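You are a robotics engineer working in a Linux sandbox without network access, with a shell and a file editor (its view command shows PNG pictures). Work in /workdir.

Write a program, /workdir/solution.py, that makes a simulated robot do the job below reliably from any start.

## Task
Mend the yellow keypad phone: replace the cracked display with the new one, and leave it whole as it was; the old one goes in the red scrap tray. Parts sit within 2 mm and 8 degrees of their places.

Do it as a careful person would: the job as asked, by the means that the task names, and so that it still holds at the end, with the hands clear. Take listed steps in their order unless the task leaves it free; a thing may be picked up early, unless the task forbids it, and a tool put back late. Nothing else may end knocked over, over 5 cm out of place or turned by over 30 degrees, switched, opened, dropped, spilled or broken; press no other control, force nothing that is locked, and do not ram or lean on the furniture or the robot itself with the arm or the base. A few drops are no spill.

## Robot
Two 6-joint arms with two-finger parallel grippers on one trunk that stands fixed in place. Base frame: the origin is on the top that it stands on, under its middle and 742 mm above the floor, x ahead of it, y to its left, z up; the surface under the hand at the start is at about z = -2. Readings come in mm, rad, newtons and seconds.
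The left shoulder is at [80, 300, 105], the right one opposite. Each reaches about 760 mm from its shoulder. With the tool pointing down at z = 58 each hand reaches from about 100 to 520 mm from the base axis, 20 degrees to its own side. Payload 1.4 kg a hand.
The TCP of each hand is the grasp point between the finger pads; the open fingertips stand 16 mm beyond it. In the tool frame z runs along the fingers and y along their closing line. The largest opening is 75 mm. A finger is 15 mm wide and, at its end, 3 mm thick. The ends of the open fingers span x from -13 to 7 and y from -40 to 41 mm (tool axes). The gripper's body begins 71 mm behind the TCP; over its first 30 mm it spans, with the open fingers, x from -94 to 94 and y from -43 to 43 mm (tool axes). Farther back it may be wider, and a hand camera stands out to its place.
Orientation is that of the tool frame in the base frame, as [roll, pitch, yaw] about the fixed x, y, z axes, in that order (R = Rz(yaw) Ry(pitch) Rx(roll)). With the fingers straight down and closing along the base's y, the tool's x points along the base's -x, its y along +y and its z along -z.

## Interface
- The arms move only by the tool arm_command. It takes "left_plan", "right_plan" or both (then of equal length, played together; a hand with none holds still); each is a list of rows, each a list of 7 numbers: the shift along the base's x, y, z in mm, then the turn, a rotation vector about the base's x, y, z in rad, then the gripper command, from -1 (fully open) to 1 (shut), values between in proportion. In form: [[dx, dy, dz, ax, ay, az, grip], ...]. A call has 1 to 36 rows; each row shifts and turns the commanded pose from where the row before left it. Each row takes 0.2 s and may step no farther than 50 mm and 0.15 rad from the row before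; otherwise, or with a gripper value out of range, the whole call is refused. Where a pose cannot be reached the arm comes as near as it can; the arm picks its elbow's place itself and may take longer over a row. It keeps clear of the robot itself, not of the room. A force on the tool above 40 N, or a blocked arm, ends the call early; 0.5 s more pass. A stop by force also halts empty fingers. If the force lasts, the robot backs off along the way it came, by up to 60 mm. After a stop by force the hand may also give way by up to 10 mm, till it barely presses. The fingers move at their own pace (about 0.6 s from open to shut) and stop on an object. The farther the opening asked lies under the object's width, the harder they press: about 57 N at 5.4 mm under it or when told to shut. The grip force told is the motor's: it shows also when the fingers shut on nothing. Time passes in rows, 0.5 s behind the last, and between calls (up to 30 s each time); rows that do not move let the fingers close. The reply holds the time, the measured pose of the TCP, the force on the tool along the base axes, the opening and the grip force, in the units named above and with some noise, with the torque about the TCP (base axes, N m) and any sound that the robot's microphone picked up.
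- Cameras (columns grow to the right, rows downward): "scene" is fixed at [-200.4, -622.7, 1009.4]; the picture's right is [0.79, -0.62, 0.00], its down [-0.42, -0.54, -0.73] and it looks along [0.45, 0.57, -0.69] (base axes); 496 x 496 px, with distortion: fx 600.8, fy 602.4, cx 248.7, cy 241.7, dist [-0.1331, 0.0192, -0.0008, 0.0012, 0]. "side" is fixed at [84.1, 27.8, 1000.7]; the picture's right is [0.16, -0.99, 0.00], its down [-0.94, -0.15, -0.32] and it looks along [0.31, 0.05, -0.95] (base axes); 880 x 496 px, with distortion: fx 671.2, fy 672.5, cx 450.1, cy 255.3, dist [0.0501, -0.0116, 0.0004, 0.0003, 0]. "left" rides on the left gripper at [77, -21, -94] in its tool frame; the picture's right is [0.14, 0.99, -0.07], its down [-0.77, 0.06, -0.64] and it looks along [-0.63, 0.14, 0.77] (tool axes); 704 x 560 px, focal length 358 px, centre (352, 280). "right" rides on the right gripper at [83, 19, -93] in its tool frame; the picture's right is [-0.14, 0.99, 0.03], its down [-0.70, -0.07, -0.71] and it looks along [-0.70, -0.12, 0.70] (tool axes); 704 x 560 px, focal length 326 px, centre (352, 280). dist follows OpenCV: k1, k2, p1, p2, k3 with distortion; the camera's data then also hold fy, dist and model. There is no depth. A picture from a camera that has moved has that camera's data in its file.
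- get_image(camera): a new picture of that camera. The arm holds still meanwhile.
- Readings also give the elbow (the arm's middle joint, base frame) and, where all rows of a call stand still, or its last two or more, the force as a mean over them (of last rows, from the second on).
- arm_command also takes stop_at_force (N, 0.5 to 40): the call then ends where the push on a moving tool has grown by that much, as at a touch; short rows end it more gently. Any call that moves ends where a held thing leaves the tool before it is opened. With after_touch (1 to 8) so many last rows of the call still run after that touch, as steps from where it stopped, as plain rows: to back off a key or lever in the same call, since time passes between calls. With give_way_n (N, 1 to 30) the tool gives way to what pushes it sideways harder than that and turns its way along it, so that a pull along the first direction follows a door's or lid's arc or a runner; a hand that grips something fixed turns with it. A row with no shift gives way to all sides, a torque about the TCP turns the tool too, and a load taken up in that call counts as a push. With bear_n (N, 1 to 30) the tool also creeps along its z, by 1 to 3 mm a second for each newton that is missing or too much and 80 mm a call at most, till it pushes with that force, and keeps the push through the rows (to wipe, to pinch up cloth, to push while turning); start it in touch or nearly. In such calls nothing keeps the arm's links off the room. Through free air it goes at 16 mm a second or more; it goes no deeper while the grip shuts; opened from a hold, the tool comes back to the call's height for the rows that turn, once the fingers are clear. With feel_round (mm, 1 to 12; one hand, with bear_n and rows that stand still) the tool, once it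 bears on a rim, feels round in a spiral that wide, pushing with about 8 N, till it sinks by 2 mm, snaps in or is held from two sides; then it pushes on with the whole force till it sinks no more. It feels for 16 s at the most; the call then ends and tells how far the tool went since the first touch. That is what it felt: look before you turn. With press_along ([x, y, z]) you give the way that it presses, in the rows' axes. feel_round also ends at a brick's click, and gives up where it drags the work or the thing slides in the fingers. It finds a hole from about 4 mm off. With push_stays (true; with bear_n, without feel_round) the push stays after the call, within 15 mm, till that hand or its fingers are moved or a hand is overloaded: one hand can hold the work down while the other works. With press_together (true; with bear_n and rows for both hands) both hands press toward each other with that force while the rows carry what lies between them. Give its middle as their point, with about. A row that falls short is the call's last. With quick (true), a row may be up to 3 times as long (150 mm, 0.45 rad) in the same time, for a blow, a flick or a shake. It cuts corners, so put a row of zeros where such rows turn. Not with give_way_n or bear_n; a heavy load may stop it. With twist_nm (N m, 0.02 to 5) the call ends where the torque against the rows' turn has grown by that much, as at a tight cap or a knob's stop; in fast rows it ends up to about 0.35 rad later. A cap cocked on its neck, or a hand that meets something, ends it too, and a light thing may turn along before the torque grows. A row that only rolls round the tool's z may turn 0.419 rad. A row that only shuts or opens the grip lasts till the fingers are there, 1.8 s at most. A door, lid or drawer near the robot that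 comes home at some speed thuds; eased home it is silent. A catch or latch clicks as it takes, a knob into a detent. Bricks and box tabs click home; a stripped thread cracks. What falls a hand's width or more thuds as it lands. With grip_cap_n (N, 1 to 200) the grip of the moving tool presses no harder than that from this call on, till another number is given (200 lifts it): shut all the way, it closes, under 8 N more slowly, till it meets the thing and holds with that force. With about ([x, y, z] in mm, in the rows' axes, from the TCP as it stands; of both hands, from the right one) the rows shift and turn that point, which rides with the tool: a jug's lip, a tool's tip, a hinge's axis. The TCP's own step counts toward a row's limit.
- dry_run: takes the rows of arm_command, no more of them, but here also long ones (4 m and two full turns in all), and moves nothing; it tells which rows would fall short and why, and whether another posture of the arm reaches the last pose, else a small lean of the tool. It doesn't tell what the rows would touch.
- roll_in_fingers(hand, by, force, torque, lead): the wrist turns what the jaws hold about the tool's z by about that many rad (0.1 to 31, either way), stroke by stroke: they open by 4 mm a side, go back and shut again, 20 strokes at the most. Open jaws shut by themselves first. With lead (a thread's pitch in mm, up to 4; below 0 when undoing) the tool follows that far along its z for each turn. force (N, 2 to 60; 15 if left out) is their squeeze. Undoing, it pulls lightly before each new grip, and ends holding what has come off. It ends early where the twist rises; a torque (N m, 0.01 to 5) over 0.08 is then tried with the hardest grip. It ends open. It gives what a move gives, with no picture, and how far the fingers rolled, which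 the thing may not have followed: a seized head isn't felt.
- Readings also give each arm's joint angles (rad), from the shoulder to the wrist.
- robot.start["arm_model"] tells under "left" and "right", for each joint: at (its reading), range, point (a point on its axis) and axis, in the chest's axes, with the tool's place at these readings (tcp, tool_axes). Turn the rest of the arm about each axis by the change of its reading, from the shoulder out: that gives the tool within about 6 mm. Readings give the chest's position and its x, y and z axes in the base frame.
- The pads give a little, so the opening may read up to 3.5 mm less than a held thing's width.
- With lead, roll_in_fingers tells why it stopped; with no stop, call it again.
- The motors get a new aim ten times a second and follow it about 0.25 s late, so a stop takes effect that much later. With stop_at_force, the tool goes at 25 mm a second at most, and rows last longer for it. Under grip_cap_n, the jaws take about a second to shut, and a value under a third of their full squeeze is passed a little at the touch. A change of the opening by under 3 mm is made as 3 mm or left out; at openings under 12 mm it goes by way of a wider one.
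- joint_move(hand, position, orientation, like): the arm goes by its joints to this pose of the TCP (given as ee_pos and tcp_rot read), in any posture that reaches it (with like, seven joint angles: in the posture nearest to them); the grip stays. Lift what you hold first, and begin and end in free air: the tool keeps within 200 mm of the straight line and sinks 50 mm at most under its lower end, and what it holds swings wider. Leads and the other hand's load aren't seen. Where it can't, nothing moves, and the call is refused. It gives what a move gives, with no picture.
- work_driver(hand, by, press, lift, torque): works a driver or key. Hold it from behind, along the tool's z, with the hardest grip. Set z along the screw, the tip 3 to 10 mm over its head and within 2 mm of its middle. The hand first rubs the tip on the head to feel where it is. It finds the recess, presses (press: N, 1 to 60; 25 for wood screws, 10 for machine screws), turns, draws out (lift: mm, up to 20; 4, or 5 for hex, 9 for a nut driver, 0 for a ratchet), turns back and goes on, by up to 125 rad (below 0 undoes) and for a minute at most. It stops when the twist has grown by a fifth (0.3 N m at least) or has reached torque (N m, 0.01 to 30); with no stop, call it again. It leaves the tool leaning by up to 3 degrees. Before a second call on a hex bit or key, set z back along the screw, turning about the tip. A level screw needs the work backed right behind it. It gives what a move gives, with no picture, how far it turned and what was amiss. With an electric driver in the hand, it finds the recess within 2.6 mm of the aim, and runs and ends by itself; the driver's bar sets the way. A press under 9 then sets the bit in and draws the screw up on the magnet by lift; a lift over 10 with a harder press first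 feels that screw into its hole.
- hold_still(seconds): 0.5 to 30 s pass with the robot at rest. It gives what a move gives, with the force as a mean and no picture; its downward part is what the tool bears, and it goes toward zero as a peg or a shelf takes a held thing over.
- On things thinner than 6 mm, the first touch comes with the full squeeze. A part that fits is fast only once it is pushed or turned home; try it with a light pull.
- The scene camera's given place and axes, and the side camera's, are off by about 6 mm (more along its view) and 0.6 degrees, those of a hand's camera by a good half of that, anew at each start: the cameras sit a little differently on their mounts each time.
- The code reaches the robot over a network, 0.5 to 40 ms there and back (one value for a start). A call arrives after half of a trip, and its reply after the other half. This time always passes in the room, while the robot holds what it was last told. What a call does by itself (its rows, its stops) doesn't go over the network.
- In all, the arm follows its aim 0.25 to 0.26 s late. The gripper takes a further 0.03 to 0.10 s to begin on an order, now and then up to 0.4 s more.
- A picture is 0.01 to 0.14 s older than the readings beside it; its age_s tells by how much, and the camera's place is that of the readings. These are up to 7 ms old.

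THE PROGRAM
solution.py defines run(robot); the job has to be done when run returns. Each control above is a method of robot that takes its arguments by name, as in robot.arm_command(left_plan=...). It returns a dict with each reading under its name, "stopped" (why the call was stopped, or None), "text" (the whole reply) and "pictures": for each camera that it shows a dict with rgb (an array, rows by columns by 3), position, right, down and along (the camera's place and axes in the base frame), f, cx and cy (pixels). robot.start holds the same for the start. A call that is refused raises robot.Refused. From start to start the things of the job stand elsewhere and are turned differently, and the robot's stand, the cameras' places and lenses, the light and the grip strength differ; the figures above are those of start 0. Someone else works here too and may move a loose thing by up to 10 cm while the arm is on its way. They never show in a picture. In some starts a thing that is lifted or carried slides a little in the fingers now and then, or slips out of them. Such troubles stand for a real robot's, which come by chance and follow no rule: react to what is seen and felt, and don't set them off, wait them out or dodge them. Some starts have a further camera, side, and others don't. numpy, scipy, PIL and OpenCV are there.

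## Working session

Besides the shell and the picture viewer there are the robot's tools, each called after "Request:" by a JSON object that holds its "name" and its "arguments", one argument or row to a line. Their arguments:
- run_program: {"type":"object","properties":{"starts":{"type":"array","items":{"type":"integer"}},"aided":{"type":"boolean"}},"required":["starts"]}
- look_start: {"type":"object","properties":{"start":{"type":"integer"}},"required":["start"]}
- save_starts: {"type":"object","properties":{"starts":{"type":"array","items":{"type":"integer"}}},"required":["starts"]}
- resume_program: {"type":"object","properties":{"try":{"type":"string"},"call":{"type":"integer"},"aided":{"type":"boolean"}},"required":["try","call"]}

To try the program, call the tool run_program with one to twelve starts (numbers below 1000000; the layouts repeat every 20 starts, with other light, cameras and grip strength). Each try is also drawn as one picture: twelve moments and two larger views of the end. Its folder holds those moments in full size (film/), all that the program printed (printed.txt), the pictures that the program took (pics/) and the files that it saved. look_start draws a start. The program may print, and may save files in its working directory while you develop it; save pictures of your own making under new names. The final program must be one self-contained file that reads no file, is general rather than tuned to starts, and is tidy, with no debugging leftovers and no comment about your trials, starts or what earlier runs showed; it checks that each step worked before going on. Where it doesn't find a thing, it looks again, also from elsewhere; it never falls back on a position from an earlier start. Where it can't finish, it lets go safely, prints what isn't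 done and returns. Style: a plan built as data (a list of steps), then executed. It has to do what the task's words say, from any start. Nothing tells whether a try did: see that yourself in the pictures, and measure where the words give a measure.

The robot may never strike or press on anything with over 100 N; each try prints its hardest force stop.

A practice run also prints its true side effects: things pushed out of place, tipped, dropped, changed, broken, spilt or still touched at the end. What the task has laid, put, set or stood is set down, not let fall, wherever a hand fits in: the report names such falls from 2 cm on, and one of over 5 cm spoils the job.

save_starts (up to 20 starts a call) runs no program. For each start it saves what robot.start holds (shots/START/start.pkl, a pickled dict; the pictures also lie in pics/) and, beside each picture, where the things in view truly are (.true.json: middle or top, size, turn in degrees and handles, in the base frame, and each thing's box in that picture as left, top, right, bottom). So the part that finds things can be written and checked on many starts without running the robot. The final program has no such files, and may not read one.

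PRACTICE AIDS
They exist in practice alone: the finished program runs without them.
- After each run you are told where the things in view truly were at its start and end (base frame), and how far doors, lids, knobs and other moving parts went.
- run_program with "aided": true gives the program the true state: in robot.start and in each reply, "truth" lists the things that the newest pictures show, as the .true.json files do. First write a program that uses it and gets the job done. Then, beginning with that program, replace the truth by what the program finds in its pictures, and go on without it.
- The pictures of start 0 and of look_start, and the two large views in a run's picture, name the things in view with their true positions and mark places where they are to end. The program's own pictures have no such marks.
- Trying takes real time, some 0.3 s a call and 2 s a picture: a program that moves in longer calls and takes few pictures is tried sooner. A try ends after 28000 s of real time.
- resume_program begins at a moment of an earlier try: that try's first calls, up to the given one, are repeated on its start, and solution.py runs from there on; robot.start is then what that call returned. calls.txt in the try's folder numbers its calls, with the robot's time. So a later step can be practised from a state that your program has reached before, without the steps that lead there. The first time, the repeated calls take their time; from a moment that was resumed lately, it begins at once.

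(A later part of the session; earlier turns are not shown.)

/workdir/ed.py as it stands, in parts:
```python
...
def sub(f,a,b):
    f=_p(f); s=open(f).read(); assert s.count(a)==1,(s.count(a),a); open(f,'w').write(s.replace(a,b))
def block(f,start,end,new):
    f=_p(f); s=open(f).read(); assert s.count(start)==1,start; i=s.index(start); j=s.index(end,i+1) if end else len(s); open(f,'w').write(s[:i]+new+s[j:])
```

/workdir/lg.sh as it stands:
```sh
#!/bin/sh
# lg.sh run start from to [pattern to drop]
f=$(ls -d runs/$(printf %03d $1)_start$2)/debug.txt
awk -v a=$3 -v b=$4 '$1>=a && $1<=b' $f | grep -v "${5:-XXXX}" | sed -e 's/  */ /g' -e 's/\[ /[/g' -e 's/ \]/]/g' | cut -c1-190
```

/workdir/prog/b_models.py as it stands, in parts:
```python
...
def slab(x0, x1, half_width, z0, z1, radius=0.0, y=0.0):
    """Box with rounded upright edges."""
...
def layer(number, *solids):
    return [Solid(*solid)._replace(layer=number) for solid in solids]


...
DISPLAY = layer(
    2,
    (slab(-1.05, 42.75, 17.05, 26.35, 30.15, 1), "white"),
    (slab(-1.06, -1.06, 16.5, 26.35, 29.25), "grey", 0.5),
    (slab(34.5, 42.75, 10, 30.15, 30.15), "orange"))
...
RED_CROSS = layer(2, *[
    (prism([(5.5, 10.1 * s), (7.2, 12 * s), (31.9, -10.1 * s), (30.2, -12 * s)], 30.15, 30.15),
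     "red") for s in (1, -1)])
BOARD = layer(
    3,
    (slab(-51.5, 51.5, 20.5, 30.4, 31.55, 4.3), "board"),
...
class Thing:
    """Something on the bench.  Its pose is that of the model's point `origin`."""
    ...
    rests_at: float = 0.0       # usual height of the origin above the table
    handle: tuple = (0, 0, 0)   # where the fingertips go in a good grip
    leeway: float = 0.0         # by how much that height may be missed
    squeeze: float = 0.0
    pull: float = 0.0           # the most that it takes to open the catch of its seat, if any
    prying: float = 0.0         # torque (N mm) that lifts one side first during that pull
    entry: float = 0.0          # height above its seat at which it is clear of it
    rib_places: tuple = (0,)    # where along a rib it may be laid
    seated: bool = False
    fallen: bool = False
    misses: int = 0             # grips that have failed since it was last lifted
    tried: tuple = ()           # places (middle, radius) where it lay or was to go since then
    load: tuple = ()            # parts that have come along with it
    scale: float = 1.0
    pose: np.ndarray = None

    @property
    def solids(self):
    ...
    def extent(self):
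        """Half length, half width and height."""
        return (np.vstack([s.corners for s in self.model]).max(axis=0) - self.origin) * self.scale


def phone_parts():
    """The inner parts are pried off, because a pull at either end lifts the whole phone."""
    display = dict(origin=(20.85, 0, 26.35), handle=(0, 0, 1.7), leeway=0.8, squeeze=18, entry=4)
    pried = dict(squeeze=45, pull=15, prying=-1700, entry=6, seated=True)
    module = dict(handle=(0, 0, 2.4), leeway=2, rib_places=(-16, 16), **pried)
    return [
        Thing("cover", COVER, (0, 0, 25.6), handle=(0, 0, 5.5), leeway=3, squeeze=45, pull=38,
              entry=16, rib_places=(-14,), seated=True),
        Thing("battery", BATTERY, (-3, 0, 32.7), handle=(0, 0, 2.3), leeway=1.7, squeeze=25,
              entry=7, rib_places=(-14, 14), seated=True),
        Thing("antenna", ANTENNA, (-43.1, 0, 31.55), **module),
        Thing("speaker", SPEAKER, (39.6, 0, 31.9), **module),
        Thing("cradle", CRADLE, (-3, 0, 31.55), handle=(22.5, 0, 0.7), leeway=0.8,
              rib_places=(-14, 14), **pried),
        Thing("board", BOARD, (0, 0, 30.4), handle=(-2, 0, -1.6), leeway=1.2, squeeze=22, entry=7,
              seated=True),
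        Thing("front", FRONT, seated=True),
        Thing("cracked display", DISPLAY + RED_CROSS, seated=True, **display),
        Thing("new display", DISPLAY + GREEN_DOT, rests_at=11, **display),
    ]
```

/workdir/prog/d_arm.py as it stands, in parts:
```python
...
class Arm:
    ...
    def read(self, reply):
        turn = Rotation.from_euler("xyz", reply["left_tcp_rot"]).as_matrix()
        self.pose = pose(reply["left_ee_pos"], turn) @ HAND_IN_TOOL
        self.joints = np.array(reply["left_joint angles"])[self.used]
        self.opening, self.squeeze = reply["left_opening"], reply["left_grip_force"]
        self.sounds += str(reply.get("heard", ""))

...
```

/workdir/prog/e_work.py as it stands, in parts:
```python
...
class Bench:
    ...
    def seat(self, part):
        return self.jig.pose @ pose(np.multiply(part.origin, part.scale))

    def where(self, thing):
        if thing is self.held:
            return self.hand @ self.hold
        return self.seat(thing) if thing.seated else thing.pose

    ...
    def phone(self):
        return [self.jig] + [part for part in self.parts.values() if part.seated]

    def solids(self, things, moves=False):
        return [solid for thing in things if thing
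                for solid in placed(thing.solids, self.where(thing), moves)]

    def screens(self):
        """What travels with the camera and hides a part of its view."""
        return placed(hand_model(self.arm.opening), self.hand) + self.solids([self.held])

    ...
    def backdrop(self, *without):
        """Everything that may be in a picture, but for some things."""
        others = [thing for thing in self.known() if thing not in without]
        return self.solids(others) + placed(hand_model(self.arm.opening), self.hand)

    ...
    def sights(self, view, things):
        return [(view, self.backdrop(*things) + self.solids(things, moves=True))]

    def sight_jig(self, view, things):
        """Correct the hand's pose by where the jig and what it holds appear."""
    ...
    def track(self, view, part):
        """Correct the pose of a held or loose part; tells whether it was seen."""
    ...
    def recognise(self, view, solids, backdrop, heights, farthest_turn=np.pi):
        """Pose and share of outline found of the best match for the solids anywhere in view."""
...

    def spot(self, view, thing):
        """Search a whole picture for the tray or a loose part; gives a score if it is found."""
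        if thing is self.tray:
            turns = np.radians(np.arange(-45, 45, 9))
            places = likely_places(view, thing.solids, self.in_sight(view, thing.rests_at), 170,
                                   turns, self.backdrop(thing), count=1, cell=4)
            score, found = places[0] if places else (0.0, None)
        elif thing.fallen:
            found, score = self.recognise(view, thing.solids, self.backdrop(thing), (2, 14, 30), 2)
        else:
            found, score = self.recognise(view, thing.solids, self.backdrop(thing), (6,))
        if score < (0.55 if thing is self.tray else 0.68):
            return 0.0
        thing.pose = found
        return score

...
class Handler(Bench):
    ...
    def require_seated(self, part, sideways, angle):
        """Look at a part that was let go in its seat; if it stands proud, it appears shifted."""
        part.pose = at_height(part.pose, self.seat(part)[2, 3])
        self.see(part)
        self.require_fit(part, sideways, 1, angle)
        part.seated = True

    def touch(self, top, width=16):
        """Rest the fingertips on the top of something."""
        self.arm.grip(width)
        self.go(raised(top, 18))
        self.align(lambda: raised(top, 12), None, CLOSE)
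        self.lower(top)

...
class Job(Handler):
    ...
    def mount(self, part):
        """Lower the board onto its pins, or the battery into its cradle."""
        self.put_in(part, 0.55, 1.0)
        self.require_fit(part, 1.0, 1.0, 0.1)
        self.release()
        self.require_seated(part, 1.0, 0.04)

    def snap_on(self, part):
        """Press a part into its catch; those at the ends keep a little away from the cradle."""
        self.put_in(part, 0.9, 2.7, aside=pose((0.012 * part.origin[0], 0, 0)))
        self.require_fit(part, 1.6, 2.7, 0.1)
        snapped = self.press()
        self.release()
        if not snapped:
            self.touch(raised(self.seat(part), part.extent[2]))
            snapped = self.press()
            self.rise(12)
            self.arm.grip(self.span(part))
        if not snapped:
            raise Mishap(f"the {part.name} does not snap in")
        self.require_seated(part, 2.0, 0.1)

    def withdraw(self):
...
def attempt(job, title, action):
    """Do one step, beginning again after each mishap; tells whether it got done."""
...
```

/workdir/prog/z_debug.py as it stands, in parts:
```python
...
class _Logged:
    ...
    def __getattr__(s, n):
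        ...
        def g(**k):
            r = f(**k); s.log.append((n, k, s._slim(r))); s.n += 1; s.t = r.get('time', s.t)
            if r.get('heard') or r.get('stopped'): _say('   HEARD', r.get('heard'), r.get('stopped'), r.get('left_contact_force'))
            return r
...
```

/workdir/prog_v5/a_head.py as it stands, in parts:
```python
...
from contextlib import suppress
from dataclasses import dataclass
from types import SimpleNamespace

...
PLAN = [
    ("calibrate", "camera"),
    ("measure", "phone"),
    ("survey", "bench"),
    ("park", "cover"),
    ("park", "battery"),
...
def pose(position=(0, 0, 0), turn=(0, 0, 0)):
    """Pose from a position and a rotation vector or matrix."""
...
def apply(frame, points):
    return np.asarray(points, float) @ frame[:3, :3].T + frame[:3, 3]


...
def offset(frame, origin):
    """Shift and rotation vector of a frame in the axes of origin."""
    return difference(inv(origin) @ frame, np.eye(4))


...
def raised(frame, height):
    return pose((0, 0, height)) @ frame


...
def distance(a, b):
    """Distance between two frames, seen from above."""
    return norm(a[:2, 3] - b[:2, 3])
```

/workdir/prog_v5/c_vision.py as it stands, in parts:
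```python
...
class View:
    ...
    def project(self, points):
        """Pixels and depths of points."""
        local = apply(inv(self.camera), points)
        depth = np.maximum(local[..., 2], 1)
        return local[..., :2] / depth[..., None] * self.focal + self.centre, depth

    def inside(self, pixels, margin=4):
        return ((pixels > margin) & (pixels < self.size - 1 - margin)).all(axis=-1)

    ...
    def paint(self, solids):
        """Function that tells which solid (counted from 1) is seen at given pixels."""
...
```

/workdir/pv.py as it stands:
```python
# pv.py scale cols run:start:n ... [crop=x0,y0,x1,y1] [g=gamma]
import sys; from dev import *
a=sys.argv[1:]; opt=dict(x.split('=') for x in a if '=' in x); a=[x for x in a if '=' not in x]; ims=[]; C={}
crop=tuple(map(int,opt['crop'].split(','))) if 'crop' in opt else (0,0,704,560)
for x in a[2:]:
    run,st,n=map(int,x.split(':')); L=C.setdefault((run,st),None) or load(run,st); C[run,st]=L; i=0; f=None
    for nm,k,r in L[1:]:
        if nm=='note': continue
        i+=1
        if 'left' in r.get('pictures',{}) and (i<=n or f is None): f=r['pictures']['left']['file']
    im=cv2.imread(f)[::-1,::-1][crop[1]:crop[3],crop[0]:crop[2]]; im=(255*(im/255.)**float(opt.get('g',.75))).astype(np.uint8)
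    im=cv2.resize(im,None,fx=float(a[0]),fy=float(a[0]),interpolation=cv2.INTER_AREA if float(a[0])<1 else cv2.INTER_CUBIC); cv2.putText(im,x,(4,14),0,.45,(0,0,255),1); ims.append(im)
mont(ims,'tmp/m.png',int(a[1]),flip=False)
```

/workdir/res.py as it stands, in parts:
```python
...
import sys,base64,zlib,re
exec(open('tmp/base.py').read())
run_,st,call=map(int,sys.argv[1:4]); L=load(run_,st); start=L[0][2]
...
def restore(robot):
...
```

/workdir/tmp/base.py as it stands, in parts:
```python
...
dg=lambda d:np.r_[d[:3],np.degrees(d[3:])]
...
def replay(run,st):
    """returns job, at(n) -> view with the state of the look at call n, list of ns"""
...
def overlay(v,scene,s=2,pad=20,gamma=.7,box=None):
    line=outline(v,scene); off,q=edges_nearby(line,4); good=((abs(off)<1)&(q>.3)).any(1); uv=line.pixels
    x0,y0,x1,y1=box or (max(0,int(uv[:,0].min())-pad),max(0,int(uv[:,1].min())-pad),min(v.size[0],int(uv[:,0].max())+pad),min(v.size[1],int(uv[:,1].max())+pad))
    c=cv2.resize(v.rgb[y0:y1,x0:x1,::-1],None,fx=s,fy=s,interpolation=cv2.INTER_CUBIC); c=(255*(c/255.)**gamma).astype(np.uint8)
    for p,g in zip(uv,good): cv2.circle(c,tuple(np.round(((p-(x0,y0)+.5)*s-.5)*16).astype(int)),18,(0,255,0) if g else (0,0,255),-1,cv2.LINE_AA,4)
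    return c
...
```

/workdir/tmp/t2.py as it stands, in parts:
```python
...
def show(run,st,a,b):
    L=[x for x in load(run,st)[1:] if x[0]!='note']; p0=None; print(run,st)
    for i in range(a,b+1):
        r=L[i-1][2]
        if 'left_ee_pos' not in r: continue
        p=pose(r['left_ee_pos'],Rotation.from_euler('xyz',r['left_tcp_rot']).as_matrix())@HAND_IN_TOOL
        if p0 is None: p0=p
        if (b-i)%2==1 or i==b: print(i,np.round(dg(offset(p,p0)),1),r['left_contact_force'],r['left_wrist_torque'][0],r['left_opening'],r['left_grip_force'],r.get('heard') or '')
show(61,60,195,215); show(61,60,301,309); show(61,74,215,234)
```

```bash
cd /workdir; for s in 64 73; do a=$(grep "== mount board" runs/071_start$s/debug.txt | head -1 | awk '{print $1}'); b=$(grep "== mount battery" runs/071_start$s/debug.txt | sed -n 3p | awk '{print $1}'); echo "--- $s"; ./lg.sh 71 $s $a $b | grep "==\|misfit\|MISHAP\|HEARD" | cut -c1-150; done
```

```text
--- 64
368 759 misfit new display free [0.08 -0.34 -0.03 0. 0. -0.04]
368 759 == mount board
391 806 misfit board held [-0.44 0.31 0.75 0.26 0.34 0.05]
394 809 misfit board free [-0.4 0.29 0. 0. 0. 0.04]
394 809 == snap_on cradle
443 936 misfit cradle held [0.12 -0.08 1.21 -0.12 -0.12 -0.15]
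465 986 HEARD snap None [-5.7, 2.1, 17.7]
469 992 misfit cradle free [-0.05 -0.14 0.01 0. 0. -2.94]
469 992 == snap_on speaker
493 1042 misfit speaker held [0.36 -0.13 0.93 0.4 0.78 -0.39]
497 1050 HEARD snap None [-0.2, 0.4, 16.6]
501 1056 misfit speaker free [0. 0.18 -0. 0. 0. -0.2]
501 1056 == snap_on antenna
527 1110 misfit antenna held [-0.43 -0.33 1.45 0.23 -0.16 -0.2]
530 1115 HEARD snap None [-2.8, 1.5, 12.6]
534 1121 misfit antenna free [-0.09 0.06 0.01 0. 0. 0.16]
534 1121 == mount battery
568 1180 misfit battery held [-0.16 -0.09 2.08 -0.09 -0.2 -0.07]
568 1180 !! MISHAP the battery is not in its seat 
570 1185 == mount battery
596 1239 misfit battery held [0. 0.24 1.89 0.3 -0.42 -0.]
596 1239 !! MISHAP the battery is not in its seat 
598 1244 == mount battery
--- 73
318 590 misfit new display free [-0.09 -0.17 -0. 0. 0. -0.29]
318 590 == mount board
344 648 misfit board held [0.09 -0.28 0.05 0.28 0.24 0.04]
347 652 misfit board free [0.12 -0.28 0.01 0. 0. 0.01]
347 652 == snap_on cradle
370 698 misfit cradle held [-0.3 -0.3 1.87 0.25 0.74 0.11]
392 747 HEARD snap None [-3.2, 1.8, 17.2]
396 753 misfit cradle free [-0.15 0.06 0.01 0. 0. -2.46]
396 753 == snap_on speaker
417 791 misfit speaker held [-0.05 0.08 1.22 0.15 0.17 -0.17]
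421 799 HEARD snap None [0.1, 0.9, 17.4]
425 805 misfit speaker free [0.08 0.42 -0.01 0. 0. 0.18]
425 805 == snap_on antenna
446 842 misfit antenna held [-0.12 -0.22 1.71 0.07 -0.12 -0.01]
450 850 HEARD snap None [-2.7, -0.4, 16.2]
454 855 misfit antenna free [-0.11 0.23 0.01 0. 0. -0.23]
454 855 == mount battery
489 919 misfit battery held [0.05 -0. 1.82 0.15 0.24 0.]
489 919 !! MISHAP the battery is not in its seat 
491 924 == mount battery
510 952 misfit battery held [0.17 0.07 1.87 -0.05 -0.11 0.09]
510 952 !! MISHAP the battery is not in its seat 
512 957 == mount battery
```

```bash
cd /workdir && ./lg.sh 71 64 436 470 "travel" | cut -c1-150; ./lg.sh 71 73 364 397 "travel" | cut -c1-150; for r in 054 055 061 071; do for d in runs/${r}_start*; do grep "misfit cradle\|  touch" $d/debug.txt | sed -e 's/  */ /g' -e 's/\[ /[/g' | awk '/cradle held/{n=$1; h=$6" "$7" "$8; t=0} /touch/{t=1} /cradle free/{printf "%s n%d t%d yaw %s | ", h, $1-n, t, $11}'; done; echo; done
```

```text
436 918 see [0.91, 0.89] hold [24.3 0.2 -0.15 0.1 -0.16 -0.04] seat [-1.52 -1.14 13.33 0.06 -0.26 0.14]
439 929 settle [0.34 -0.78 -0.36 -0.18 -0.13 -0.14] sag [-5.49 -0.34 -15.88 8.49 -0.05 -3.75]
440 929 see [0.9, 0.94] hold [24.29 0.19 -0.13 0.21 -0.17 -0.01] seat [0.7 -0.68 5.24 -0.01 -0.32 -0.31]
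442 936 lowered [0.36 0.07 1.17 -0.01 -0.15 0.04]
443 936 see [0.91, 0.94] hold [24.23 0.19 -0.07 0.27 -0.17 0.02] seat [0.12 -0.08 1.21 -0.12 -0.12 -0.15]
443 936 misfit cradle held [0.12 -0.08 1.21 -0.12 -0.12 -0.15]
443 936 press
451 953 release
452 954 grip 53.1 53.4
453 958 touch [-3. 0. 35.]
454 958 grip 16 16.3
457 966 settle [-0.12 -0.61 0.03 -0.02 -0.17 0.06] sag [-6.73 0.99 -17.32 10.29 -0.69 -5.6]
458 966 see [0.97] hand [-3.09 -0.77 46.42 -0.32 -0.08 0.11] bias [-0.25 0.14 -0.04 0.94 0.68 0.45]
461 978 lowered [-1.32 0.45 -1.42 0.26 0.26 -0.05]
461 978 press
465 986 HEARD snap None [-5.7, 2.1, 17.7]
468 992 grip 53.1 53.4
469 992 see [0.97, 0.9, 0.9] hand-part [0.6 3.08 13.28 -0.21 -0.41 2.71] seat [-0.05 -0.14 0.01 0. 0. -2.94]
469 992 misfit cradle free [-0.05 -0.14 0.01 0. 0. -2.94]
469 992 == snap_on speaker
469 992 hover speaker
469 992 grasp speaker
470 993 grip 52.8 53.4
470 993 approach speaker
364 682 see [0.97, 0.93] hold [21.3 0.17 1.61 0.32 2.86 0.1] seat [1.63 2.28 10.74 -0.15 -3.1 0.57]
366 691 settle [-0.41 0.42 -0.14 0.02 0.12 -0.01] sag [3.25 -7.31 -11.38 10.49 -2.98 4.01]
367 691 see [0.97, 0.91] hold [21.23 0.17 1.66 0.29 3.29 0.18] seat [-0.1 -0.53 5.97 0.03 -0.33 -0.22]
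369 698 lowered [-0.22 -0.19 1.59 0.14 0.01 0.08]
370 698 see [0.97, 0.92] hold [21.12 0.17 1.82 0.21 2.63 0.06] seat [-0.3 -0.3 1.87 0.25 0.74 0.11]
370 698 misfit cradle held [-0.3 -0.3 1.87 0.25 0.74 0.11]
370 698 press
378 715 release
379 716 grip 50.2 50.3
380 719 touch [-3. 0. 32.]
381 720 grip 16 16.3
384 727 settle [0.59 -0.09 0.31 -0.07 -0.11 0.06] sag [3.73 -7.1 -10.72 10.94 -2.65 3.84]
385 727 see [0.92] hand [-2.52 -0.22 43.88 0.15 -0.11 0.09] bias [1.2 0.46 -3.47 1.47 2.2 -1.65]
388 739 lowered [-0.22 -1.54 -1.23 -0.09 0.1 -0.01]
388 739 press
392 747 HEARD snap None [-3.2, 1.8, 17.2]
395 753 grip 50.2 50.3
396 753 see [0.94, 0.81, 0.81] hand-part [0.23 -0.13 11.68 -0.17 -0.22 2.64] seat [-0.15 0.06 0.01 0. 0. -2.46]
396 753 misfit cradle free [-0.15 0.06 0.01 0. 0. -2.46]
396 753 == snap_on speaker
396 753 hover speaker
396 753 grasp speaker
397 754 grip 49.9 50.3
397 754 approach speaker
[-0.03 0.02 1.49 n10 t0 yaw 0.02] | [0.03 -0.24 1.32 n7 t0 yaw 0.09] | [-0.48 -0.14 1.52 n7 t0 yaw 0.17] | [-0.41 -0.11 1.47 n7 t0 yaw 0.38] | [-0.33 0.3 1.72 n30 t0 yaw -1.77] | [-0.38 -0.27 1.6 n8 t0 yaw 0.36] | [-0.12 0.01 1.39 n8 t0 yaw 0.18] | [-0.68 -0.12 1.66 n8 t0 yaw 0.24] | [0.54 0.56 1.6 n8 t0 yaw 0.24] | [0.09 -0.61 1.37 n8 t0 yaw 0.1 | 
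[-0.39 0.1 1.37 n7 t0 yaw 0.11] | [-0.39 -0.08 1.24 n8 t0 yaw -0.05] | [0.12 -0.43 1.13 n24 t0 yaw 0.68] | [-0.12 0.5 2.36 n10 t0 yaw 0.32] | [-0.36 0.12 1.25 n26 t0 yaw 0.96] | [-0.1 0.1 1.69 n8 t0 yaw -0.14] | [-0.6 -0.07 2. n25 t0 yaw 0.58] | [-0.66 -0.11 1.35 n8 t0 yaw 0.24] | [-0.16 -0.48 1.41 n9 t0 yaw -0.12] | [-0.36 -0.25 1.41 n8 t0 yaw 0.06] | [-0.68 -0.2 1.47 n26 t0 yaw 7.24] | [0.17 -0.06 1.66 n9 t0 yaw 0.06] | [-0.55 -0.25 1.4 n10 t0 yaw -0.21] | 
[-0.21 0.08 2.12 n7 t0 yaw -0.14] | [-0.44 0.09 1.29 n7 t0 yaw 0.23] | [-0.29 -0.15 1.58 n7 t0 yaw 0.09] | [-0. 0.07 1.37 n8 t0 yaw 0.45] | [0.13 -0.06 1.33 n7 t0 yaw 0.47] | [0.01 -0.58 1. n7 t0 yaw 0.16] | [-0.16 0.15 1.81 n25 t0 yaw -0.84] | [-0.32 -0.24 1.24 n7 t0 yaw 0.06] | [-0.32 -0.18 1.65 n7 t0 yaw 0.48] | [-0.3 -0.33 1.02 n7 t0 yaw 0.15] | 
[-0.25 0.08 1.54 n7 t0 yaw 0.16] | [-0.26 0.19 1.6 n8 t0 yaw 0.15] | [-0.1 0.17 1.35 n7 t0 yaw 0.24] | [0.12 -0.08 1.21 n26 t1 yaw -2.94] | [-0.36 0.02 1.42 n26 t1 yaw -1.1 | [-0.09 0.18 1.7 n8 t0 yaw 0.11] | [0.35 -0.35 1.41 n8 t0 yaw 0.33] | [-0.74 0.01 1.18 n7 t0 yaw 0.02] | [-0.3 -0.3 1.87 n26 t1 yaw -2.46] | [-0.25 -0.05 1.27 n8 t0 yaw 0.4 | [-0.21 -0.26 1.54 n7 t0 yaw 0. | 
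```

```bash
cd /workdir && cat > tmp/t.py <<'E'
exec(open('tmp/base.py').read())
import re
for run,st in ((71,64),(71,73),(71,65),(61,68),(55,42),(55,44),(55,48),(55,57)):
    try: R=open('runs/%03d_start%d/debug.txt'%(run,st)).read().split('\n')
    except: continue
    a=[int(l.split()[0]) for l in R if 'misfit cradle held' in l][0]; b=[int(l.split()[0]) for l in R if 'misfit cradle free' in l][0]
    if b-a<15: continue
    j,at,ns=replay(run,st); p=j.parts['cradle']
    print(run,st)
    for n in ns:
        if a<=n<=b:
            v=at(n); j.sight_jig(v,j.phone()); j.track(v,p); print('  ',n,dg(offset(j.where(p),j.seat(p))), 'hold' if j.held else '', dg(offset(inv(j.hold),np.eye(4))) if j.held else '')
    at(a); c=0; 
    for nm,k,x in j.log[1:]:
        if nm=='note': continue
        c+=1
        if a<c<=a+9 and st in (64,73):
            j.arm.read(x); print('      ',c,dg(offset(j.where(p),j.seat(p))),x['left_contact_force'],x['left_opening'])
E
timeout 500 python - < tmp/t.py
```

```text
71 64
   443 [ 0.12 -0.08  1.21 -0.12 -0.12 -0.15] hold [24.23  0.19 -0.07  0.27 -0.17  0.02]
   458 [ 0.6   0.02 -0.43  0.    0.   -0.34]  
   469 [-0.05 -0.14  0.01  0.    0.   -2.94]  
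       444 [-0.18 -0.05 -0.29 -0.12 -0.15 -0.07] [0.2, 0.1, 7.2] 40.5
       445 [ 0.03  0.54 -1.54 -0.01 -0.26 -0.19] [-0.1, 0.5, 9.9] 40.5
       446 [ 0.11  0.14 -2.44  0.04 -0.49 -0.14] [-2.2, 3.0, 13.1] 40.5
       447 [ 0.03  0.09 -3.12 -0.02 -0.89 -0.09] [-1.9, 1.0, 17.1] 40.5
       448 [ 0.5   0.96 -3.27 -0.01 -0.55  0.03] [-3.2, 1.8, 20.8] 40.5
       449 [ 0.55  1.21 -3.79  0.33 -0.38 -0.08] [-3.2, 0.6, 25.6] 40.5
       450 [ 0.01  1.15 -6.17  0.57  0.13 -0.06] [-2.8, 0.8, 26.8] 40.5
       451 [-0.22 -0.55 -0.61 -0.7  -0.66 -0.21] [-0.2, 0.7, 0.4] 40.5
       452 [-0.42 -0.76 -0.61 -0.7  -0.66 -0.21] [-1.7, 1.2, 0.9] 53.4
71 73
   370 [-0.3  -0.3   1.87  0.25  0.74  0.11] hold [21.12  0.17  1.82  0.21  2.63  0.06]
   385 [ 0.53  0.71 -0.16  0.    0.   -2.69]  
   396 [-0.15  0.06  0.01  0.    0.   -2.46]  
       371 [ 0.45 -0.26 -0.96 -0.08 -0.39 -0.11] [-1.1, 0.0, 4.9] 37.1
       372 [ 0.26 -0.46 -1.36 -0.09 -0.17 -0.1 ] [-0.8, 2.2, 9.1] 37.1
       373 [ 0.52  0.76 -1.81  0.09 -0.27 -0.05] [-2.9, 1.8, 11.8] 37.1
       374 [ 0.4   0.52 -2.33  0.14 -0.33 -0.12] [-3.1, 0.4, 15.9] 37.1
       375 [ 0.37  0.1  -3.25  0.26 -0.38 -0.24] [-2.7, 0.4, 19.6] 37.1
       376 [ 0.97  0.78 -3.78  0.32 -0.43 -0.02] [-3.8, 1.0, 23.6] 37.1
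       377 [ 0.69  0.97 -5.26  0.42 -0.14 -0.13] [-3.2, 1.3, 25.0] 37.1
       378 [-0.16 -0.73 -0.46 -0.26 -0.17 -0.2 ] [-1.0, -0.5, 1.8] 37.1
       379 [-0.37 -0.81 -0.46 -0.26 -0.17 -0.2 ] [-1.0, 0.5, 0.3] 50.3
71 65
   460 [-0.36  0.02  1.42  0.15  0.1  -0.03] hold [22.44  0.1   0.33 -0.06  0.03  0.01]
   475 [ 0.57  0.34 -0.34  0.    0.   -1.37]  
   486 [-0.15  0.01  0.01  0.    0.   -1.1 ]  
61 68
   377 [-0.16  0.15  1.81 -0.12  0.39  0.18] hold [20.56  0.22 -0.23  0.16 -0.63  0.23]
   392 [0.09 0.25 0.3  0.   0.   0.28]  
   402 [-0.11  0.06  0.02  0.    0.   -0.84]  
55 42
   432 [ 0.12 -0.43  1.13  0.14  0.14 -0.07] hold [22.57  0.05  0.14 -0.05  0.17 -0.24]
   447 [ 0.56  0.01 -0.32  0.    0.    0.89]  
   456 [-0.18 -0.14 -0.    0.    0.    0.68]  
55 44
   403 [-0.36  0.12  1.25 -0.13 -0.21 -0.  ] hold [22.15  0.05  0.26  0.38  0.4  -0.12]
   418 [ 0.38  0.32 -0.16  0.    0.    0.72]  
   429 [-0.12  0.13  0.01  0.    0.    0.96]  
55 48
   383 [-0.6  -0.07  2.   -0.29  0.35  0.18] hold [21.99  0.32 -0.38  0.6  -0.94 -1.02]
   398 [ 0.13  0.53  0.14  0.    0.   -0.77]  
   408 [-0.07  0.19  0.03  0.    0.    0.58]  
55 57
   410 [-0.68 -0.2   1.47  0.1   0.03  0.16] hold [23.83  0.1   1.17  0.    2.73  0.09]
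   425 [ -0.3   -3.25   1.49 -13.66  -2.75  -0.13]  
   436 [-0.22 -0.08  0.01  0.    0.    7.24]  
```

```bash
cd /workdir && cat > tmp/sn.py <<'E'
import glob,re,sys
rows=[]
for run in sys.argv[2:]:
  for d in sorted(glob.glob('runs/%s_start*'%run)):
    R=open(d+'/debug.txt').read().split('\n')
    for i,l in enumerate(R):
        if 'misfit %s held'%sys.argv[1] in l and 'press' in R[i+1]:
            h=[float(x) for x in re.findall(r'-?[\d.]+',R[i-1].split('hold')[1])[:6]]
            n=int(R[i+2].split()[0])-int(l.split()[0]); ok='snap' in R[i+2]
            n2=''
            if not ok:
                k=[q for q in range(i+2,min(i+20,len(R))) if 'HEARD snap' in R[q]]
                if k: n2=int(R[k[0]].split()[0])-int(R[k[0]-1].split()[0])
            rows.append((h[2],'z%.1f p%.0f %s%s'%(h[2],h[4],n if ok else 'X',n2)))
print(' | '.join(r[1] for r in sorted(rows)))
E
for p in cradle speaker antenna cover; do echo $p; python tmp/sn.py $p 054 055 061 071; done
```

```text
cradle
z-0.4 p-1 X4 | z-0.2 p-1 X4 | z-0.1 p-0 X4 | z0.1 p0 X3 | z0.2 p-0 3 | z0.2 p-1 3 | z0.2 p-1 6 | z0.3 p0 3 | z0.3 p0 X4 | z0.3 p-0 3 | z0.3 p0 X4 | z0.3 p-0 4 | z0.3 p0 3 | z0.4 p0 4 | z0.4 p-0 4 | z0.4 p0 3 | z0.4 p0 4 | z0.4 p0 3 | z0.5 p0 3 | z0.5 p0 4 | z0.5 p0 4 | z0.5 p-0 X4 | z0.6 p0 4 | z0.6 p-0 4 | z0.6 p0 3 | z0.6 p0 3 | z0.6 p-0 3 | z0.6 p0 3 | z0.6 p1 5 | z0.7 p0 3 | z0.7 p0 4 | z0.8 p0 3 | z0.8 p-0 4 | z0.8 p1 4 | z0.8 p-1 6 | z0.8 p0 4 | z0.9 p0 4 | z0.9 p0 3 | z1.0 p-0 4 | z1.1 p-0 3 | z1.1 p-1 5 | z1.2 p-1 6 | z1.2 p3 X4 | z1.8 p3 X4
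speaker
z1.5 p-1 4 | z1.5 p0 4 | z1.5 p-1 4 | z1.6 p-2 4 | z1.6 p-1 4 | z1.6 p-0 5 | z1.8 p-0 3 | z1.9 p-1 5 | z1.9 p-1 3 | z1.9 p0 4 | z2.0 p-1 4 | z2.0 p-1 3 | z2.1 p-1 3 | z2.1 p-1 4 | z2.1 p-1 4 | z2.2 p-1 4 | z2.2 p-1 4 | z2.2 p-1 4 | z2.3 p-1 3 | z2.3 p-0 5 | z2.3 p-1 4 | z2.3 p-1 3 | z2.5 p-1 4 | z2.5 p-1 4 | z2.5 p-1 3 | z2.6 p-1 4 | z2.6 p-1 4 | z2.6 p-1 3 | z2.7 p-1 4 | z2.8 p-1 4 | z2.8 p-1 4 | z2.8 p-1 3 | z2.9 p-1 4 | z2.9 p-1 4 | z3.0 p-1 4 | z3.0 p-0 4 | z3.0 p0 4 | z3.0 p-1 3 | z3.0 p-1 3 | z3.1 p-1 3 | z3.1 p-1 4 | z3.3 p-1 4 | z3.4 p-1 4
antenna
z0.5 p1 3 | z1.3 p0 4 | z1.3 p0 5 | z1.4 p-0 4 | z1.4 p0 4 | z1.4 p1 4 | z1.5 p-0 4 | z1.5 p0 3 | z1.6 p0 4 | z1.6 p-0 3 | z1.7 p-0 3 | z1.7 p0 4 | z1.8 p-0 3 | z1.8 p0 4 | z1.8 p0 4 | z1.9 p0 3 | z2.0 p0 4 | z2.0 p-0 4 | z2.0 p0 4 | z2.1 p-0 3 | z2.1 p0 4 | z2.1 p-0 4 | z2.2 p0 3 | z2.2 p-0 4 | z2.2 p0 4 | z2.2 p0 3 | z2.2 p0 5 | z2.3 p0 5 | z2.3 p-1 4 | z2.3 p0 4 | z2.3 p-0 3 | z2.3 p-0 4 | z2.4 p-0 4 | z2.4 p-0 4 | z2.4 p1 3 | z2.4 p-0 3 | z2.5 p0 4 | z2.5 p-0 4 | z2.5 p0 3 | z2.5 p0 4 | z2.6 p0 3 | z2.7 p-0 4 | z2.7 p-0 4
cover
z4.2 p-0 3 | z4.4 p-0 4 | z4.6 p-0 3 | z4.7 p0 3 | z4.8 p-0 3 | z4.9 p-0 4 | z5.0 p-0 3 | z5.0 p0 4 | z5.1 p0 3 | z5.2 p0 3 | z5.3 p-1 3 | z5.4 p4 4 | z5.4 p0 5 | z5.5 p0 3 | z5.5 p-0 3 | z5.6 p-0 3 | z5.6 p0 3 | z5.7 p-0 3 | z5.7 p-0 3 | z5.7 p-0 3 | z5.7 p-0 2 | z5.8 p-1 5 | z5.8 p0 4 | z5.8 p-1 4 | z5.9 p-0 4 | z5.9 p0 5 | z5.9 p-0 3 | z6.1 p-0 2 | z6.1 p-0 3 | z6.2 p-0 4 | z6.2 p-0 4 | z6.3 p-0 3 | z6.3 p0 3 | z6.3 p-1 4 | z6.4 p-0 2 | z6.5 p-0 3 | z6.5 p-0 4 | z6.5 p0 2 | z6.6 p-1 3
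```

```bash
cd /workdir && a=$(grep "== scrap" runs/071_start77/debug.txt | head -1 | awk '{print $1}'); ./lg.sh 71 77 $((a+8)) $((a+32)) "settle" | cut -c1-150; ls runs/071_start77/pics | wc -l
```

```text
264 499 grip 29.7 35.5
265 499 see [0.98] hand-part [-1.62 0.03 0.77 0.04 0.1 -0.12]
265 499 lift cracked display
267 502 see [0.98, 0.99] hold [-1.92 0.02 1.2 0.02 0.17 -0.14] seat [1.58 -0.32 7.79 -0.18 -0.11 -0.05]
267 502 approach scrap tray
268 504 travel [383. 116. 37.] 2 [2.04 -0.62 -0.1 -0.08 -0.16 0.]
269 507 HEARD None stopped in row 9 (left hand): the held thing left the tool; the commanded pose is now the measured one [-1.4, 0.5, -0.8]
269 507 !! MISHAP the arm stopped (stopped in row 9 (left hand): the held thing left the tool; the commanded pose is now the measured one) 
269 507 recover
271 509 grip 37.8 37.9
272 512 == scrap cracked display
272 512 approach cracked display
273 513 travel [464. 210. 45.] 2 [-2.51 0.4 -4.26 0.28 1.02 0.3]
274 513 LOST cracked display [0.71, 0.71, 0.08, 0.08, 0.13, 0.14, 0.14, 0.11, 0.13, 0.13]
274 513 spot cracked display 0.0 0.71 
274 513 search cracked display
275 520 travel [461. 210. 45.] 3 [0.05 -0.37 -1.86 0.12 0.17 0.17]
276 522 travel [413. 215. 87.] 2 [-0.57 -0.52 -2.6 0.18 0.53 0.21]
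277 522 spot cracked display 0.0 0.35 
278 529 travel [411. 276. 87.] 2 [-0.91 1.62 -3.59 0.28 0.94 0.21]
279 529 spot cracked display 0.0 0.38 
280 537 travel [395. 157. 87.] 2 [0.62 -0.88 -2.3 0.05 0.48 0.04]
281 537 spot cracked display 0.0 0.33 
282 544 travel [344. 224. 87.] 2 [-1. 0.11 -1.5 0.2 0.62 0.21]
283 544 spot cracked display 0.0 0.29 
284 550 travel [387. 246. 87.] 2 [1.39 0.42 -1.81 0.14 0.44 0.16]
285 550 spot cracked display 0.0 0.23 
286 556 travel [305. 237. 87.] 2 [0.13 0.22 -1.19 0.24 0.74 0.27]
287 556 spot cracked display 0.0 0.22 
288 563 travel [217. 178. 87.] 2 [-0.88 -1.4 -0.39 0.03 0.69 0.2]
380
```

```bash
cd /workdir && python pv.py 1.3 2 71:77:274 71:77:281 crop=150,180,580,480
```

```text
(no output)
```

View /workdir/tmp/m.png

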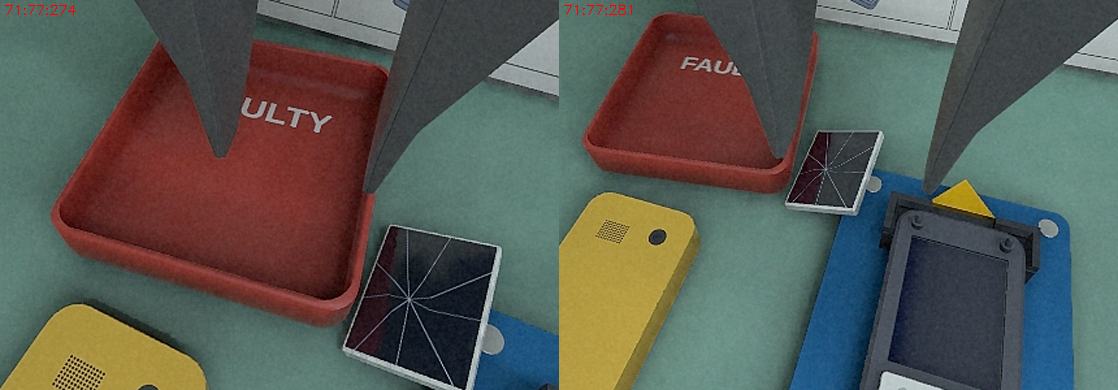

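```bash
cd /workdir && cat res.py; cat > tmp/t.py <<'E'
from ed import *
sub('b_models.py','''BOARD = layer(
''','''SCREEN = layer(2, (slab(0, 41.7, 16, 30.15, 30.15), "black"))
BOARD = layer(
''')
sub('b_models.py','''    seated: bool = False
''','''    underside: list = None      # its model upside down, if it may be taken that way
    seated: bool = False
    skew: float = 0.0           # by how much it is turned in its seat
''')
sub('b_models.py','''        Thing("cracked display", DISPLAY + RED_CROSS, seated=True, **display),
''','''        Thing("cracked display", DISPLAY + RED_CROSS, underside=DISPLAY[:1] + SCREEN, seated=True,
              **display),
''')
sub('e_work.py','''        return self.jig.pose @ pose(np.multiply(part.origin, part.scale))
''','''        return self.jig.pose @ pose(np.multiply(part.origin, part.scale), (0, 0, part.skew))
''')
sub('e_work.py','''            found, score = self.recognise(view, thing.solids, self.backdrop(thing), (2, 14, 30), 2)
''','''            found, score = self.recognise_fallen(view, thing)
''')
sub('e_work.py','''    def spot(self, view, thing):
''','''    def recognise_fallen(self, view, part):
        """Like recognise; a part that may be taken upside down gets the model that suits best."""
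        results = []
        for part.model, part.underside in permutations((part.model, part.underside)):
            if part.model:
                match = self.recognise(view, part.solids, self.backdrop(part), (2, 14, 30), 2)
                results.append((match, part.model, part.underside))
        match, part.model, part.underside = max(results, key=lambda result: result[0][1])
        return match

    def spot(self, view, thing):
''')
sub('a_head.py','''from types import''','''from itertools import permutations
from types import''')
E
python - < tmp/t.py; cat > tmp/t.py <<'E'
exec(open('tmp/base.py').read())
ims=[]
for run,st,nn in ((71,77,(274,277,279,281,283)),(70,58,None)):
    j,at,ns=replay(run,st); p=j.parts['cracked display']
    if nn is None:
        nn=[int(l.split()[0]) for l in open('runs/070_start58/debug.txt') if 'spot cracked' in l][:4]
    for n in nn:
        v=at(n); t=time.time(); s=j.spot(v,p); print(run,st,n,round(s,2),len(p.model),dg(offset(p.pose,j.jig.pose)).round(),round(time.time()-t,1))
        if s and len(ims)<6: ims.append(cv2.resize(overlay(v,j.sights(v,[p])[0][1],4),(380,380)))
cv2.imwrite('tmp/m.png',np.hstack([ims[0],ims[-2],ims[-1]]))
E
timeout 500 python - < tmp/t.py
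```

```text
# res.py run start call [exp]: build solution.py that goes on from that call with the job's state restored
import sys,base64,zlib,re
exec(open('tmp/base.py').read())
run_,st,call=map(int,sys.argv[1:4]); L=load(run_,st); start=L[0][2]
tool=lambda r: pose(r['left_ee_pos'],Rotation.from_euler('xyz',r['left_tcp_rot']).as_matrix())
cmd=tool(start); i=0; g=-1; bare=None
for n,k,r in L[1:]:
    if n=='note':
        if 'things' in k: state=k
        if 'bare' in k: bare=k['bare']
        continue
    if i==call: break
    i+=1
    if n=='arm_command':
        for row in k['left_plan']: cmd=shifted(cmd,np.array(row[:6])); g=row[6]
        if r['stopped']: cmd=tool(r)
step=0; sag=np.zeros(6)
for l in open(glob.glob(f'runs/{run_:03d}_start{st}')[0]+'/debug.txt'):
    w=l.split()
    if not w[0].isdigit() or int(w[0])>call: break
    if w[2]=='==' and w[3]!='take': step=[n for n,p in enumerate(PLAN) if p[0]==w[3] and (len(w)==4 or p[1]==' '.join(w[4:]))][0]
    if ' sag ' in l: sag=np.array(re.findall(r'-?[\d.]+(?:e-?\d+)?',l.split('sag')[1]),float)/1000
blob=base64.b64encode(zlib.compress(pickle.dumps(dict(state=state,bare=bare,cmd=cmd,g=g,step=step,sag=sag,start={k:start[k] for k in ('arm_model','chest position')})))).decode()
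src=''.join(open(f).read() for f in sorted(glob.glob('prog/[a-e]_*.py')))+open('exp/common.py').read()+'''
def restore(robot):
    import base64, zlib, pickle
    D = pickle.loads(zlib.decompress(base64.b64decode(%r))); k = D['state']
    robot.start = {**robot.start, **D['start']}; robot.log[0][2].update(D['start'])
    j = Job(robot); j.bias = k['bias']; j.mounting = k['mounting']; j.hold = k['hold']
    for t in [j.jig, j.tray, *j.parts.values()]: t.pose, t.seated, t.fallen, t.scale = k['things'].get(t.name) or (None, True, False, j.jig.scale)
    j.held = j.parts.get(k['held']); j.ribs = [Thing("rib",RIB_ON_MAT,pose=q) for q in k['ribs']]
    if k.get('mat') is not None: j.mat = k['mat']
    j.table = TableMap.__new__(TableMap); j.table.points = grid(j.jig.pose[:3, 3], 330, 3.0); j.table.bare = D['bare']; j.table.update = lambda *a: None
    j.arm.commanded = D['cmd'] @ HAND_IN_TOOL; j.arm.width = (1 - D['g']) * FULL_OPENING / 2; j.arm.sag = D['sag']
    return j, D['step']
def run(robot):
    j, step = restore(robot)
    for verb, name in PLAN[step:]:
        if not attempt(j, verb + ' ' + name, lambda: getattr(j, verb)(j.parts.get(name))): return
    print('done')
''' % blob
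if len(sys.argv)>4: src+=open(f'exp/{sys.argv[4]}.py').read()
open('solution.py','w').write(src+open('prog/z_debug.py').read()); print(PLAN[step],state['held'],state['n'])
71 77 274 0.99 2 [ 81.  56.   5. -22.  -1.  -3.] 10.3
71 77 277 0.98 2 [ 83.  58.   4. -22.  -0.  -3.] 10.1
71 77 279 0.86 2 [ 83.  55.   2. -22.  -0.  -3.] 9.5
71 77 281 0.86 2 [ 82.  59.   6. -23.   0.  -3.] 10.0
71 77 283 0.87 2 [151. 146.  18.  -0.   4. -82.] 8.3
70 58 381 1.0 2 [46. 66. -4.  0.  0.  2.] 8.4
70 58 383 0.98 2 [49. 68. -6.  0.  0.  2.] 8.7
70 58 385 1.0 2 [49. 67. -6.  0.  0.  2.] 8.5
70 58 387 0.96 2 [15. -2. 34.  1. -1.  0.] 8.4
```

View /workdir/tmp/m.png

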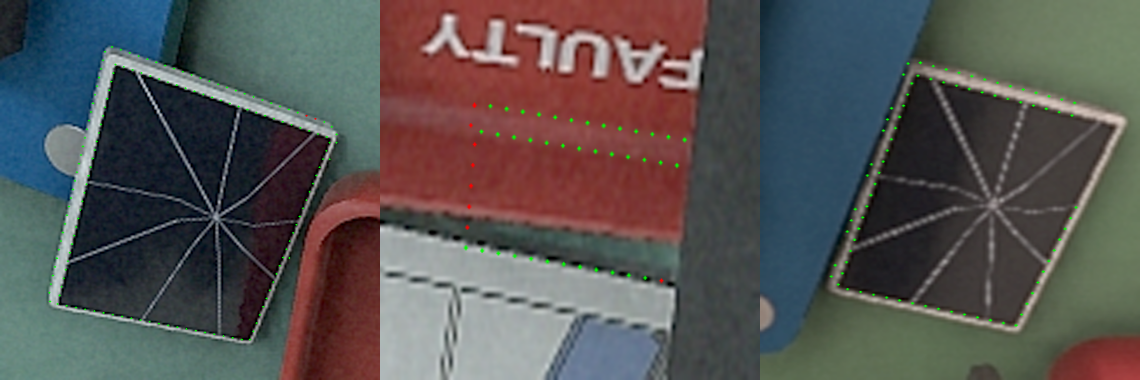

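```bash
cd /workdir && cat > tmp/t.py <<'E'
from ed import *
block('e_work.py','''    def recognise_fallen(''','''    def spot(''','''    def recognise_fallen(self, view, part):
        """Like recognise, for a part of which at least three corners show."""
        found, share = self.recognise(view, part.solids, self.backdrop(part), (2, 14, 30), 2)
        if share:
            pixels = view.project(apply(found, part.solids[0].corners))[0]
            share *= np.mean(view.inside(pixels) & (view.paint(self.screens())(pixels) == 0)) > 0.6
        if share < 0.8 and part.underside:
            turned_over = replace(part, model=part.underside, underside=None)
            other, its_share = self.recognise_fallen(view, turned_over)
            # The window under a display's seat looks like a display's face.
            if its_share > max(share, 0.8) and distance(other, self.seat(part)) > 20:
                part.model, part.underside = part.underside, part.model
                return other, its_share
        return found, share

''')
sub('a_head.py','''from itertools import permutations
''','')
sub('a_head.py','import dataclass','import dataclass, replace')
sub('e_work.py','''        """Lower the board onto its pins, or the battery into its cradle."""
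''','''        """Lower the board onto its pins, or the battery into its cradle."""
        if part.name == "battery":
            part.skew = self.parts["cradle"].skew
''')
sub('e_work.py','''            self.touch(raised(self.seat(part), part.extent[2]))
''','''            self.touch(raised(self.seat(part), part.extent[2]), width=26)
''')
sub('e_work.py','''        self.require_seated(part, 2.0, 0.1)
''','''        self.require_seated(part, 2.0, 0.06)
        part.skew = offset(part.pose, self.seat(part))[5]
''')
E
python - < tmp/t.py; cat > exp/e16.py <<'E'
def run(robot):
    j, step = restore(robot)
    c = j.parts['cradle']; c.skew = offset(c.pose, j.seat(c))[5]
    for verb, name in PLAN[step:]:
        if not attempt(j, verb + ' ' + name, lambda: getattr(j, verb)(j.parts.get(name))): return
    print('done')
E
python res.py 71 64 534 e16
```

```text
('mount', 'battery') None 534
```

Request:
{"name": "resume_program", "arguments": {
  "try": "071_start64",
  "call": 534
}}

```text
start 64: the program ran to its end; ended at 1233 s after 59 calls; force stops 0; side effects: none; picture: runs/072_start64/film.png
truly, at the start (base frame, mm): new display middle [439.0, 1.0, 6.0], turned -102.0 degrees; keypad phone front middle [339.0, 134.0, 21.0], turned -93.0 degrees; yellow phone cover middle [339.0, 134.0, 25.0], turned -93.0 degrees; red scrap tray top [410.0, 295.0, -4.0], turned -95.0 degrees; red scrap tray middle [410.0, 295.0, 3.0], turned -95.0 degrees; small main board middle [379.0, -316.0, 4.0], turned -93.0 degrees; phone earpiece middle [439.0, -289.0, 4.0], turned -93.0 degrees; large shield middle [382.0, -242.0, 4.0], turned -93.0 degrees; rear camera middle [437.0, -338.0, 5.0], turned -93.0 degrees; front camera middle [441.0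, -240.0, 4.0], turned -93.0 degrees; blue parts mat middle [327.0, -261.0, -3.0], turned -93.0 degrees; sim reader middle [318.0, -237.0, 4.0], turned -93.0 degrees; small shield middle [384.0, -189.0, 4.0], turned -93.0 degrees; headphone jack middle [443.0, -194.0, 4.0], turned -93.0 degrees; memory card reader middle [320.0, -188.0, 4.0], turned -93.0 degrees; small phone frame middle [261.0, -313.0, 4.0], turned -93.0 degrees
truly, at the end (base frame, mm): new display middle [360.0, 133.0, 20.0], turned -92.0 degrees; keypad phone front middle [339.0, 134.0, 21.0], turned -93.0 degrees; yellow phone cover middle [339.0, 134.0, 25.0], turned -92.0 degrees; cracked display middle [413.0, 299.0, -2.0], turned -93.0 degrees; red scrap tray top [410.0, 295.0, -4.0], turned -95.0 degrees; small main board middle [379.0, -316.0, 4.0], turned -93.0 degrees; phone earpiece middle [439.0, -289.0, 4.0], turned -93.0 degrees; large shield middle [382.0, -242.0, 4.0], turned -93.0 degrees; rear camera middle [437.0, -338.0, 5.0], turned -93.0 degrees; front camera middle [441.0, -240.0, 4.0], turned -93.0 degrees; blue parts mat middle [327.0, -261.0, -3.0], turned -93.0 degrees; sim reader middle [318.0, -237.0, 4.0], turned -93.0 degrees; grey parts mat middle [337.0, -10.0, -2.0], turned -102.0 degrees; small shield middle [384.0, -189.0, 4.0], turned -93.0 degrees; headphone jack middle [443.0, -194.0, 4.0], turned -93.0 degrees; memory card reader middle [320.0, -188.0, 4.0], turned -93.0 degrees
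done
```

```bash
cd /workdir && ./lg.sh 72 64 0 999 | grep "==\|misfit\|MISHAP\|HEARD" | cut -c1-150; python res.py 71 77 274
```

```text
 1 0 == mount battery
 25 1166 misfit battery held [0.45 -0.19 0.19 0.19 0.26 -0.13]
 28 1169 misfit battery free [0.52 -0.17 0.01 0. 0. -0.16]
 28 1169 == snap_on cover
 52 1220 misfit cover held [-0.27 -0.11 0.95 0.1 -0.21 0.]
 55 1226 HEARD snap None [-1.7, -0.9, 12.4]
 59 1233 misfit cover free [-0.07 -0.06 -0.04 0. 0. 0.06]
('scrap', 'cracked display') None 274
```

Request:
{"name": "resume_program", "arguments": {
  "try": "071_start77",
  "call": 274
}}

```text
start 77: the program ran to its end; ended at 1757 s after 563 calls; force stops 0; side effects: none; picture: runs/073_start77/film.png
truly, at the start (base frame, mm): new display middle [438.0, -34.0, 3.0], turned -98.0 degrees; keypad phone front middle [363.0, 116.0, 21.0], turned -98.0 degrees; yellow phone cover middle [363.0, 116.0, 26.0], turned -98.0 degrees; red scrap tray top [487.0, 233.0, -6.0], turned -90.0 degrees; large shield middle [374.0, -263.0, 3.0], turned -98.0 degrees; phone earpiece middle [430.0, -316.0, 4.0], turned -98.0 degrees; front camera middle [437.0, -267.0, 4.0], turned -98.0 degrees; small main board middle [364.0, -337.0, 3.0], turned -98.0 degrees; rear camera middle [424.0, -365.0, 4.0], turned -98.0 degrees; headphone jack middle [444.0, -221.0, 4.0], turned -98.0 degrees; small shield middle [381.0, -210.0, 3.0], turned -98.0 degrees; sim reader middle [306.0, -251.0, 3.0], turned -98.0 degrees; blue parts mat middle [314.0, -276.0, -4.0], turned -98.0 degrees; red scrap tray middle [487.0, 233.0, 1.0], turned -90.0 degrees; memory card reader middle [313.0, -203.0, 3.0], turned -98.0 degrees; vibration motor middle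 [249.0, -243.0, 4.0], turned -98.0 degrees
truly, at the end (base frame, mm): new display middle [385.0, 113.0, 20.0], turned -98.0 degrees; keypad phone front middle [363.0, 116.0, 21.0], turned -98.0 degrees; yellow phone cover middle [363.0, 116.0, 26.0], turned -98.0 degrees; cracked display middle [493.0, 229.0, -4.0], turned 91.0 degrees; red scrap tray top [487.0, 230.0, -6.0], turned -92.0 degrees; large shield middle [374.0, -263.0, 3.0], turned -98.0 degrees; phone earpiece middle [430.0, -316.0, 4.0], turned -98.0 degrees; front camera middle [437.0, -267.0, 4.0], turned -98.0 degrees; small main board middle [364.0, -337.0, 3.0], turned -98.0 degrees; rear camera middle [424.0, -365.0, 4.0], turned -98.0 degrees; headphone jack middle [444.0, -221.0, 4.0], turned -98.0 degrees; small shield middle [381.0, -210.0, 3.0], turned -98.0 degrees; sim reader middle [306.0, -251.0, 3.0], turned -98.0 degrees; blue parts mat middle [314.0, -276.0, -4.0], turned -98.0 degrees; memory card reader middle [313.0, -203.0, 3.0], turned -98.0 degrees; grey parts mat middle [336.0, -50.0, -5.0], turned -98.0 degrees
scrap cracked display: something keeps the fingers from the cracked display
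scrap cracked display: something is in the way of the hand
lay_in new display: the new display is not in its seat
mount board: the arm stopped (stopped in row 16 (left hand): the held thing left the tool; the commanded pose is now the measured one)
done
```

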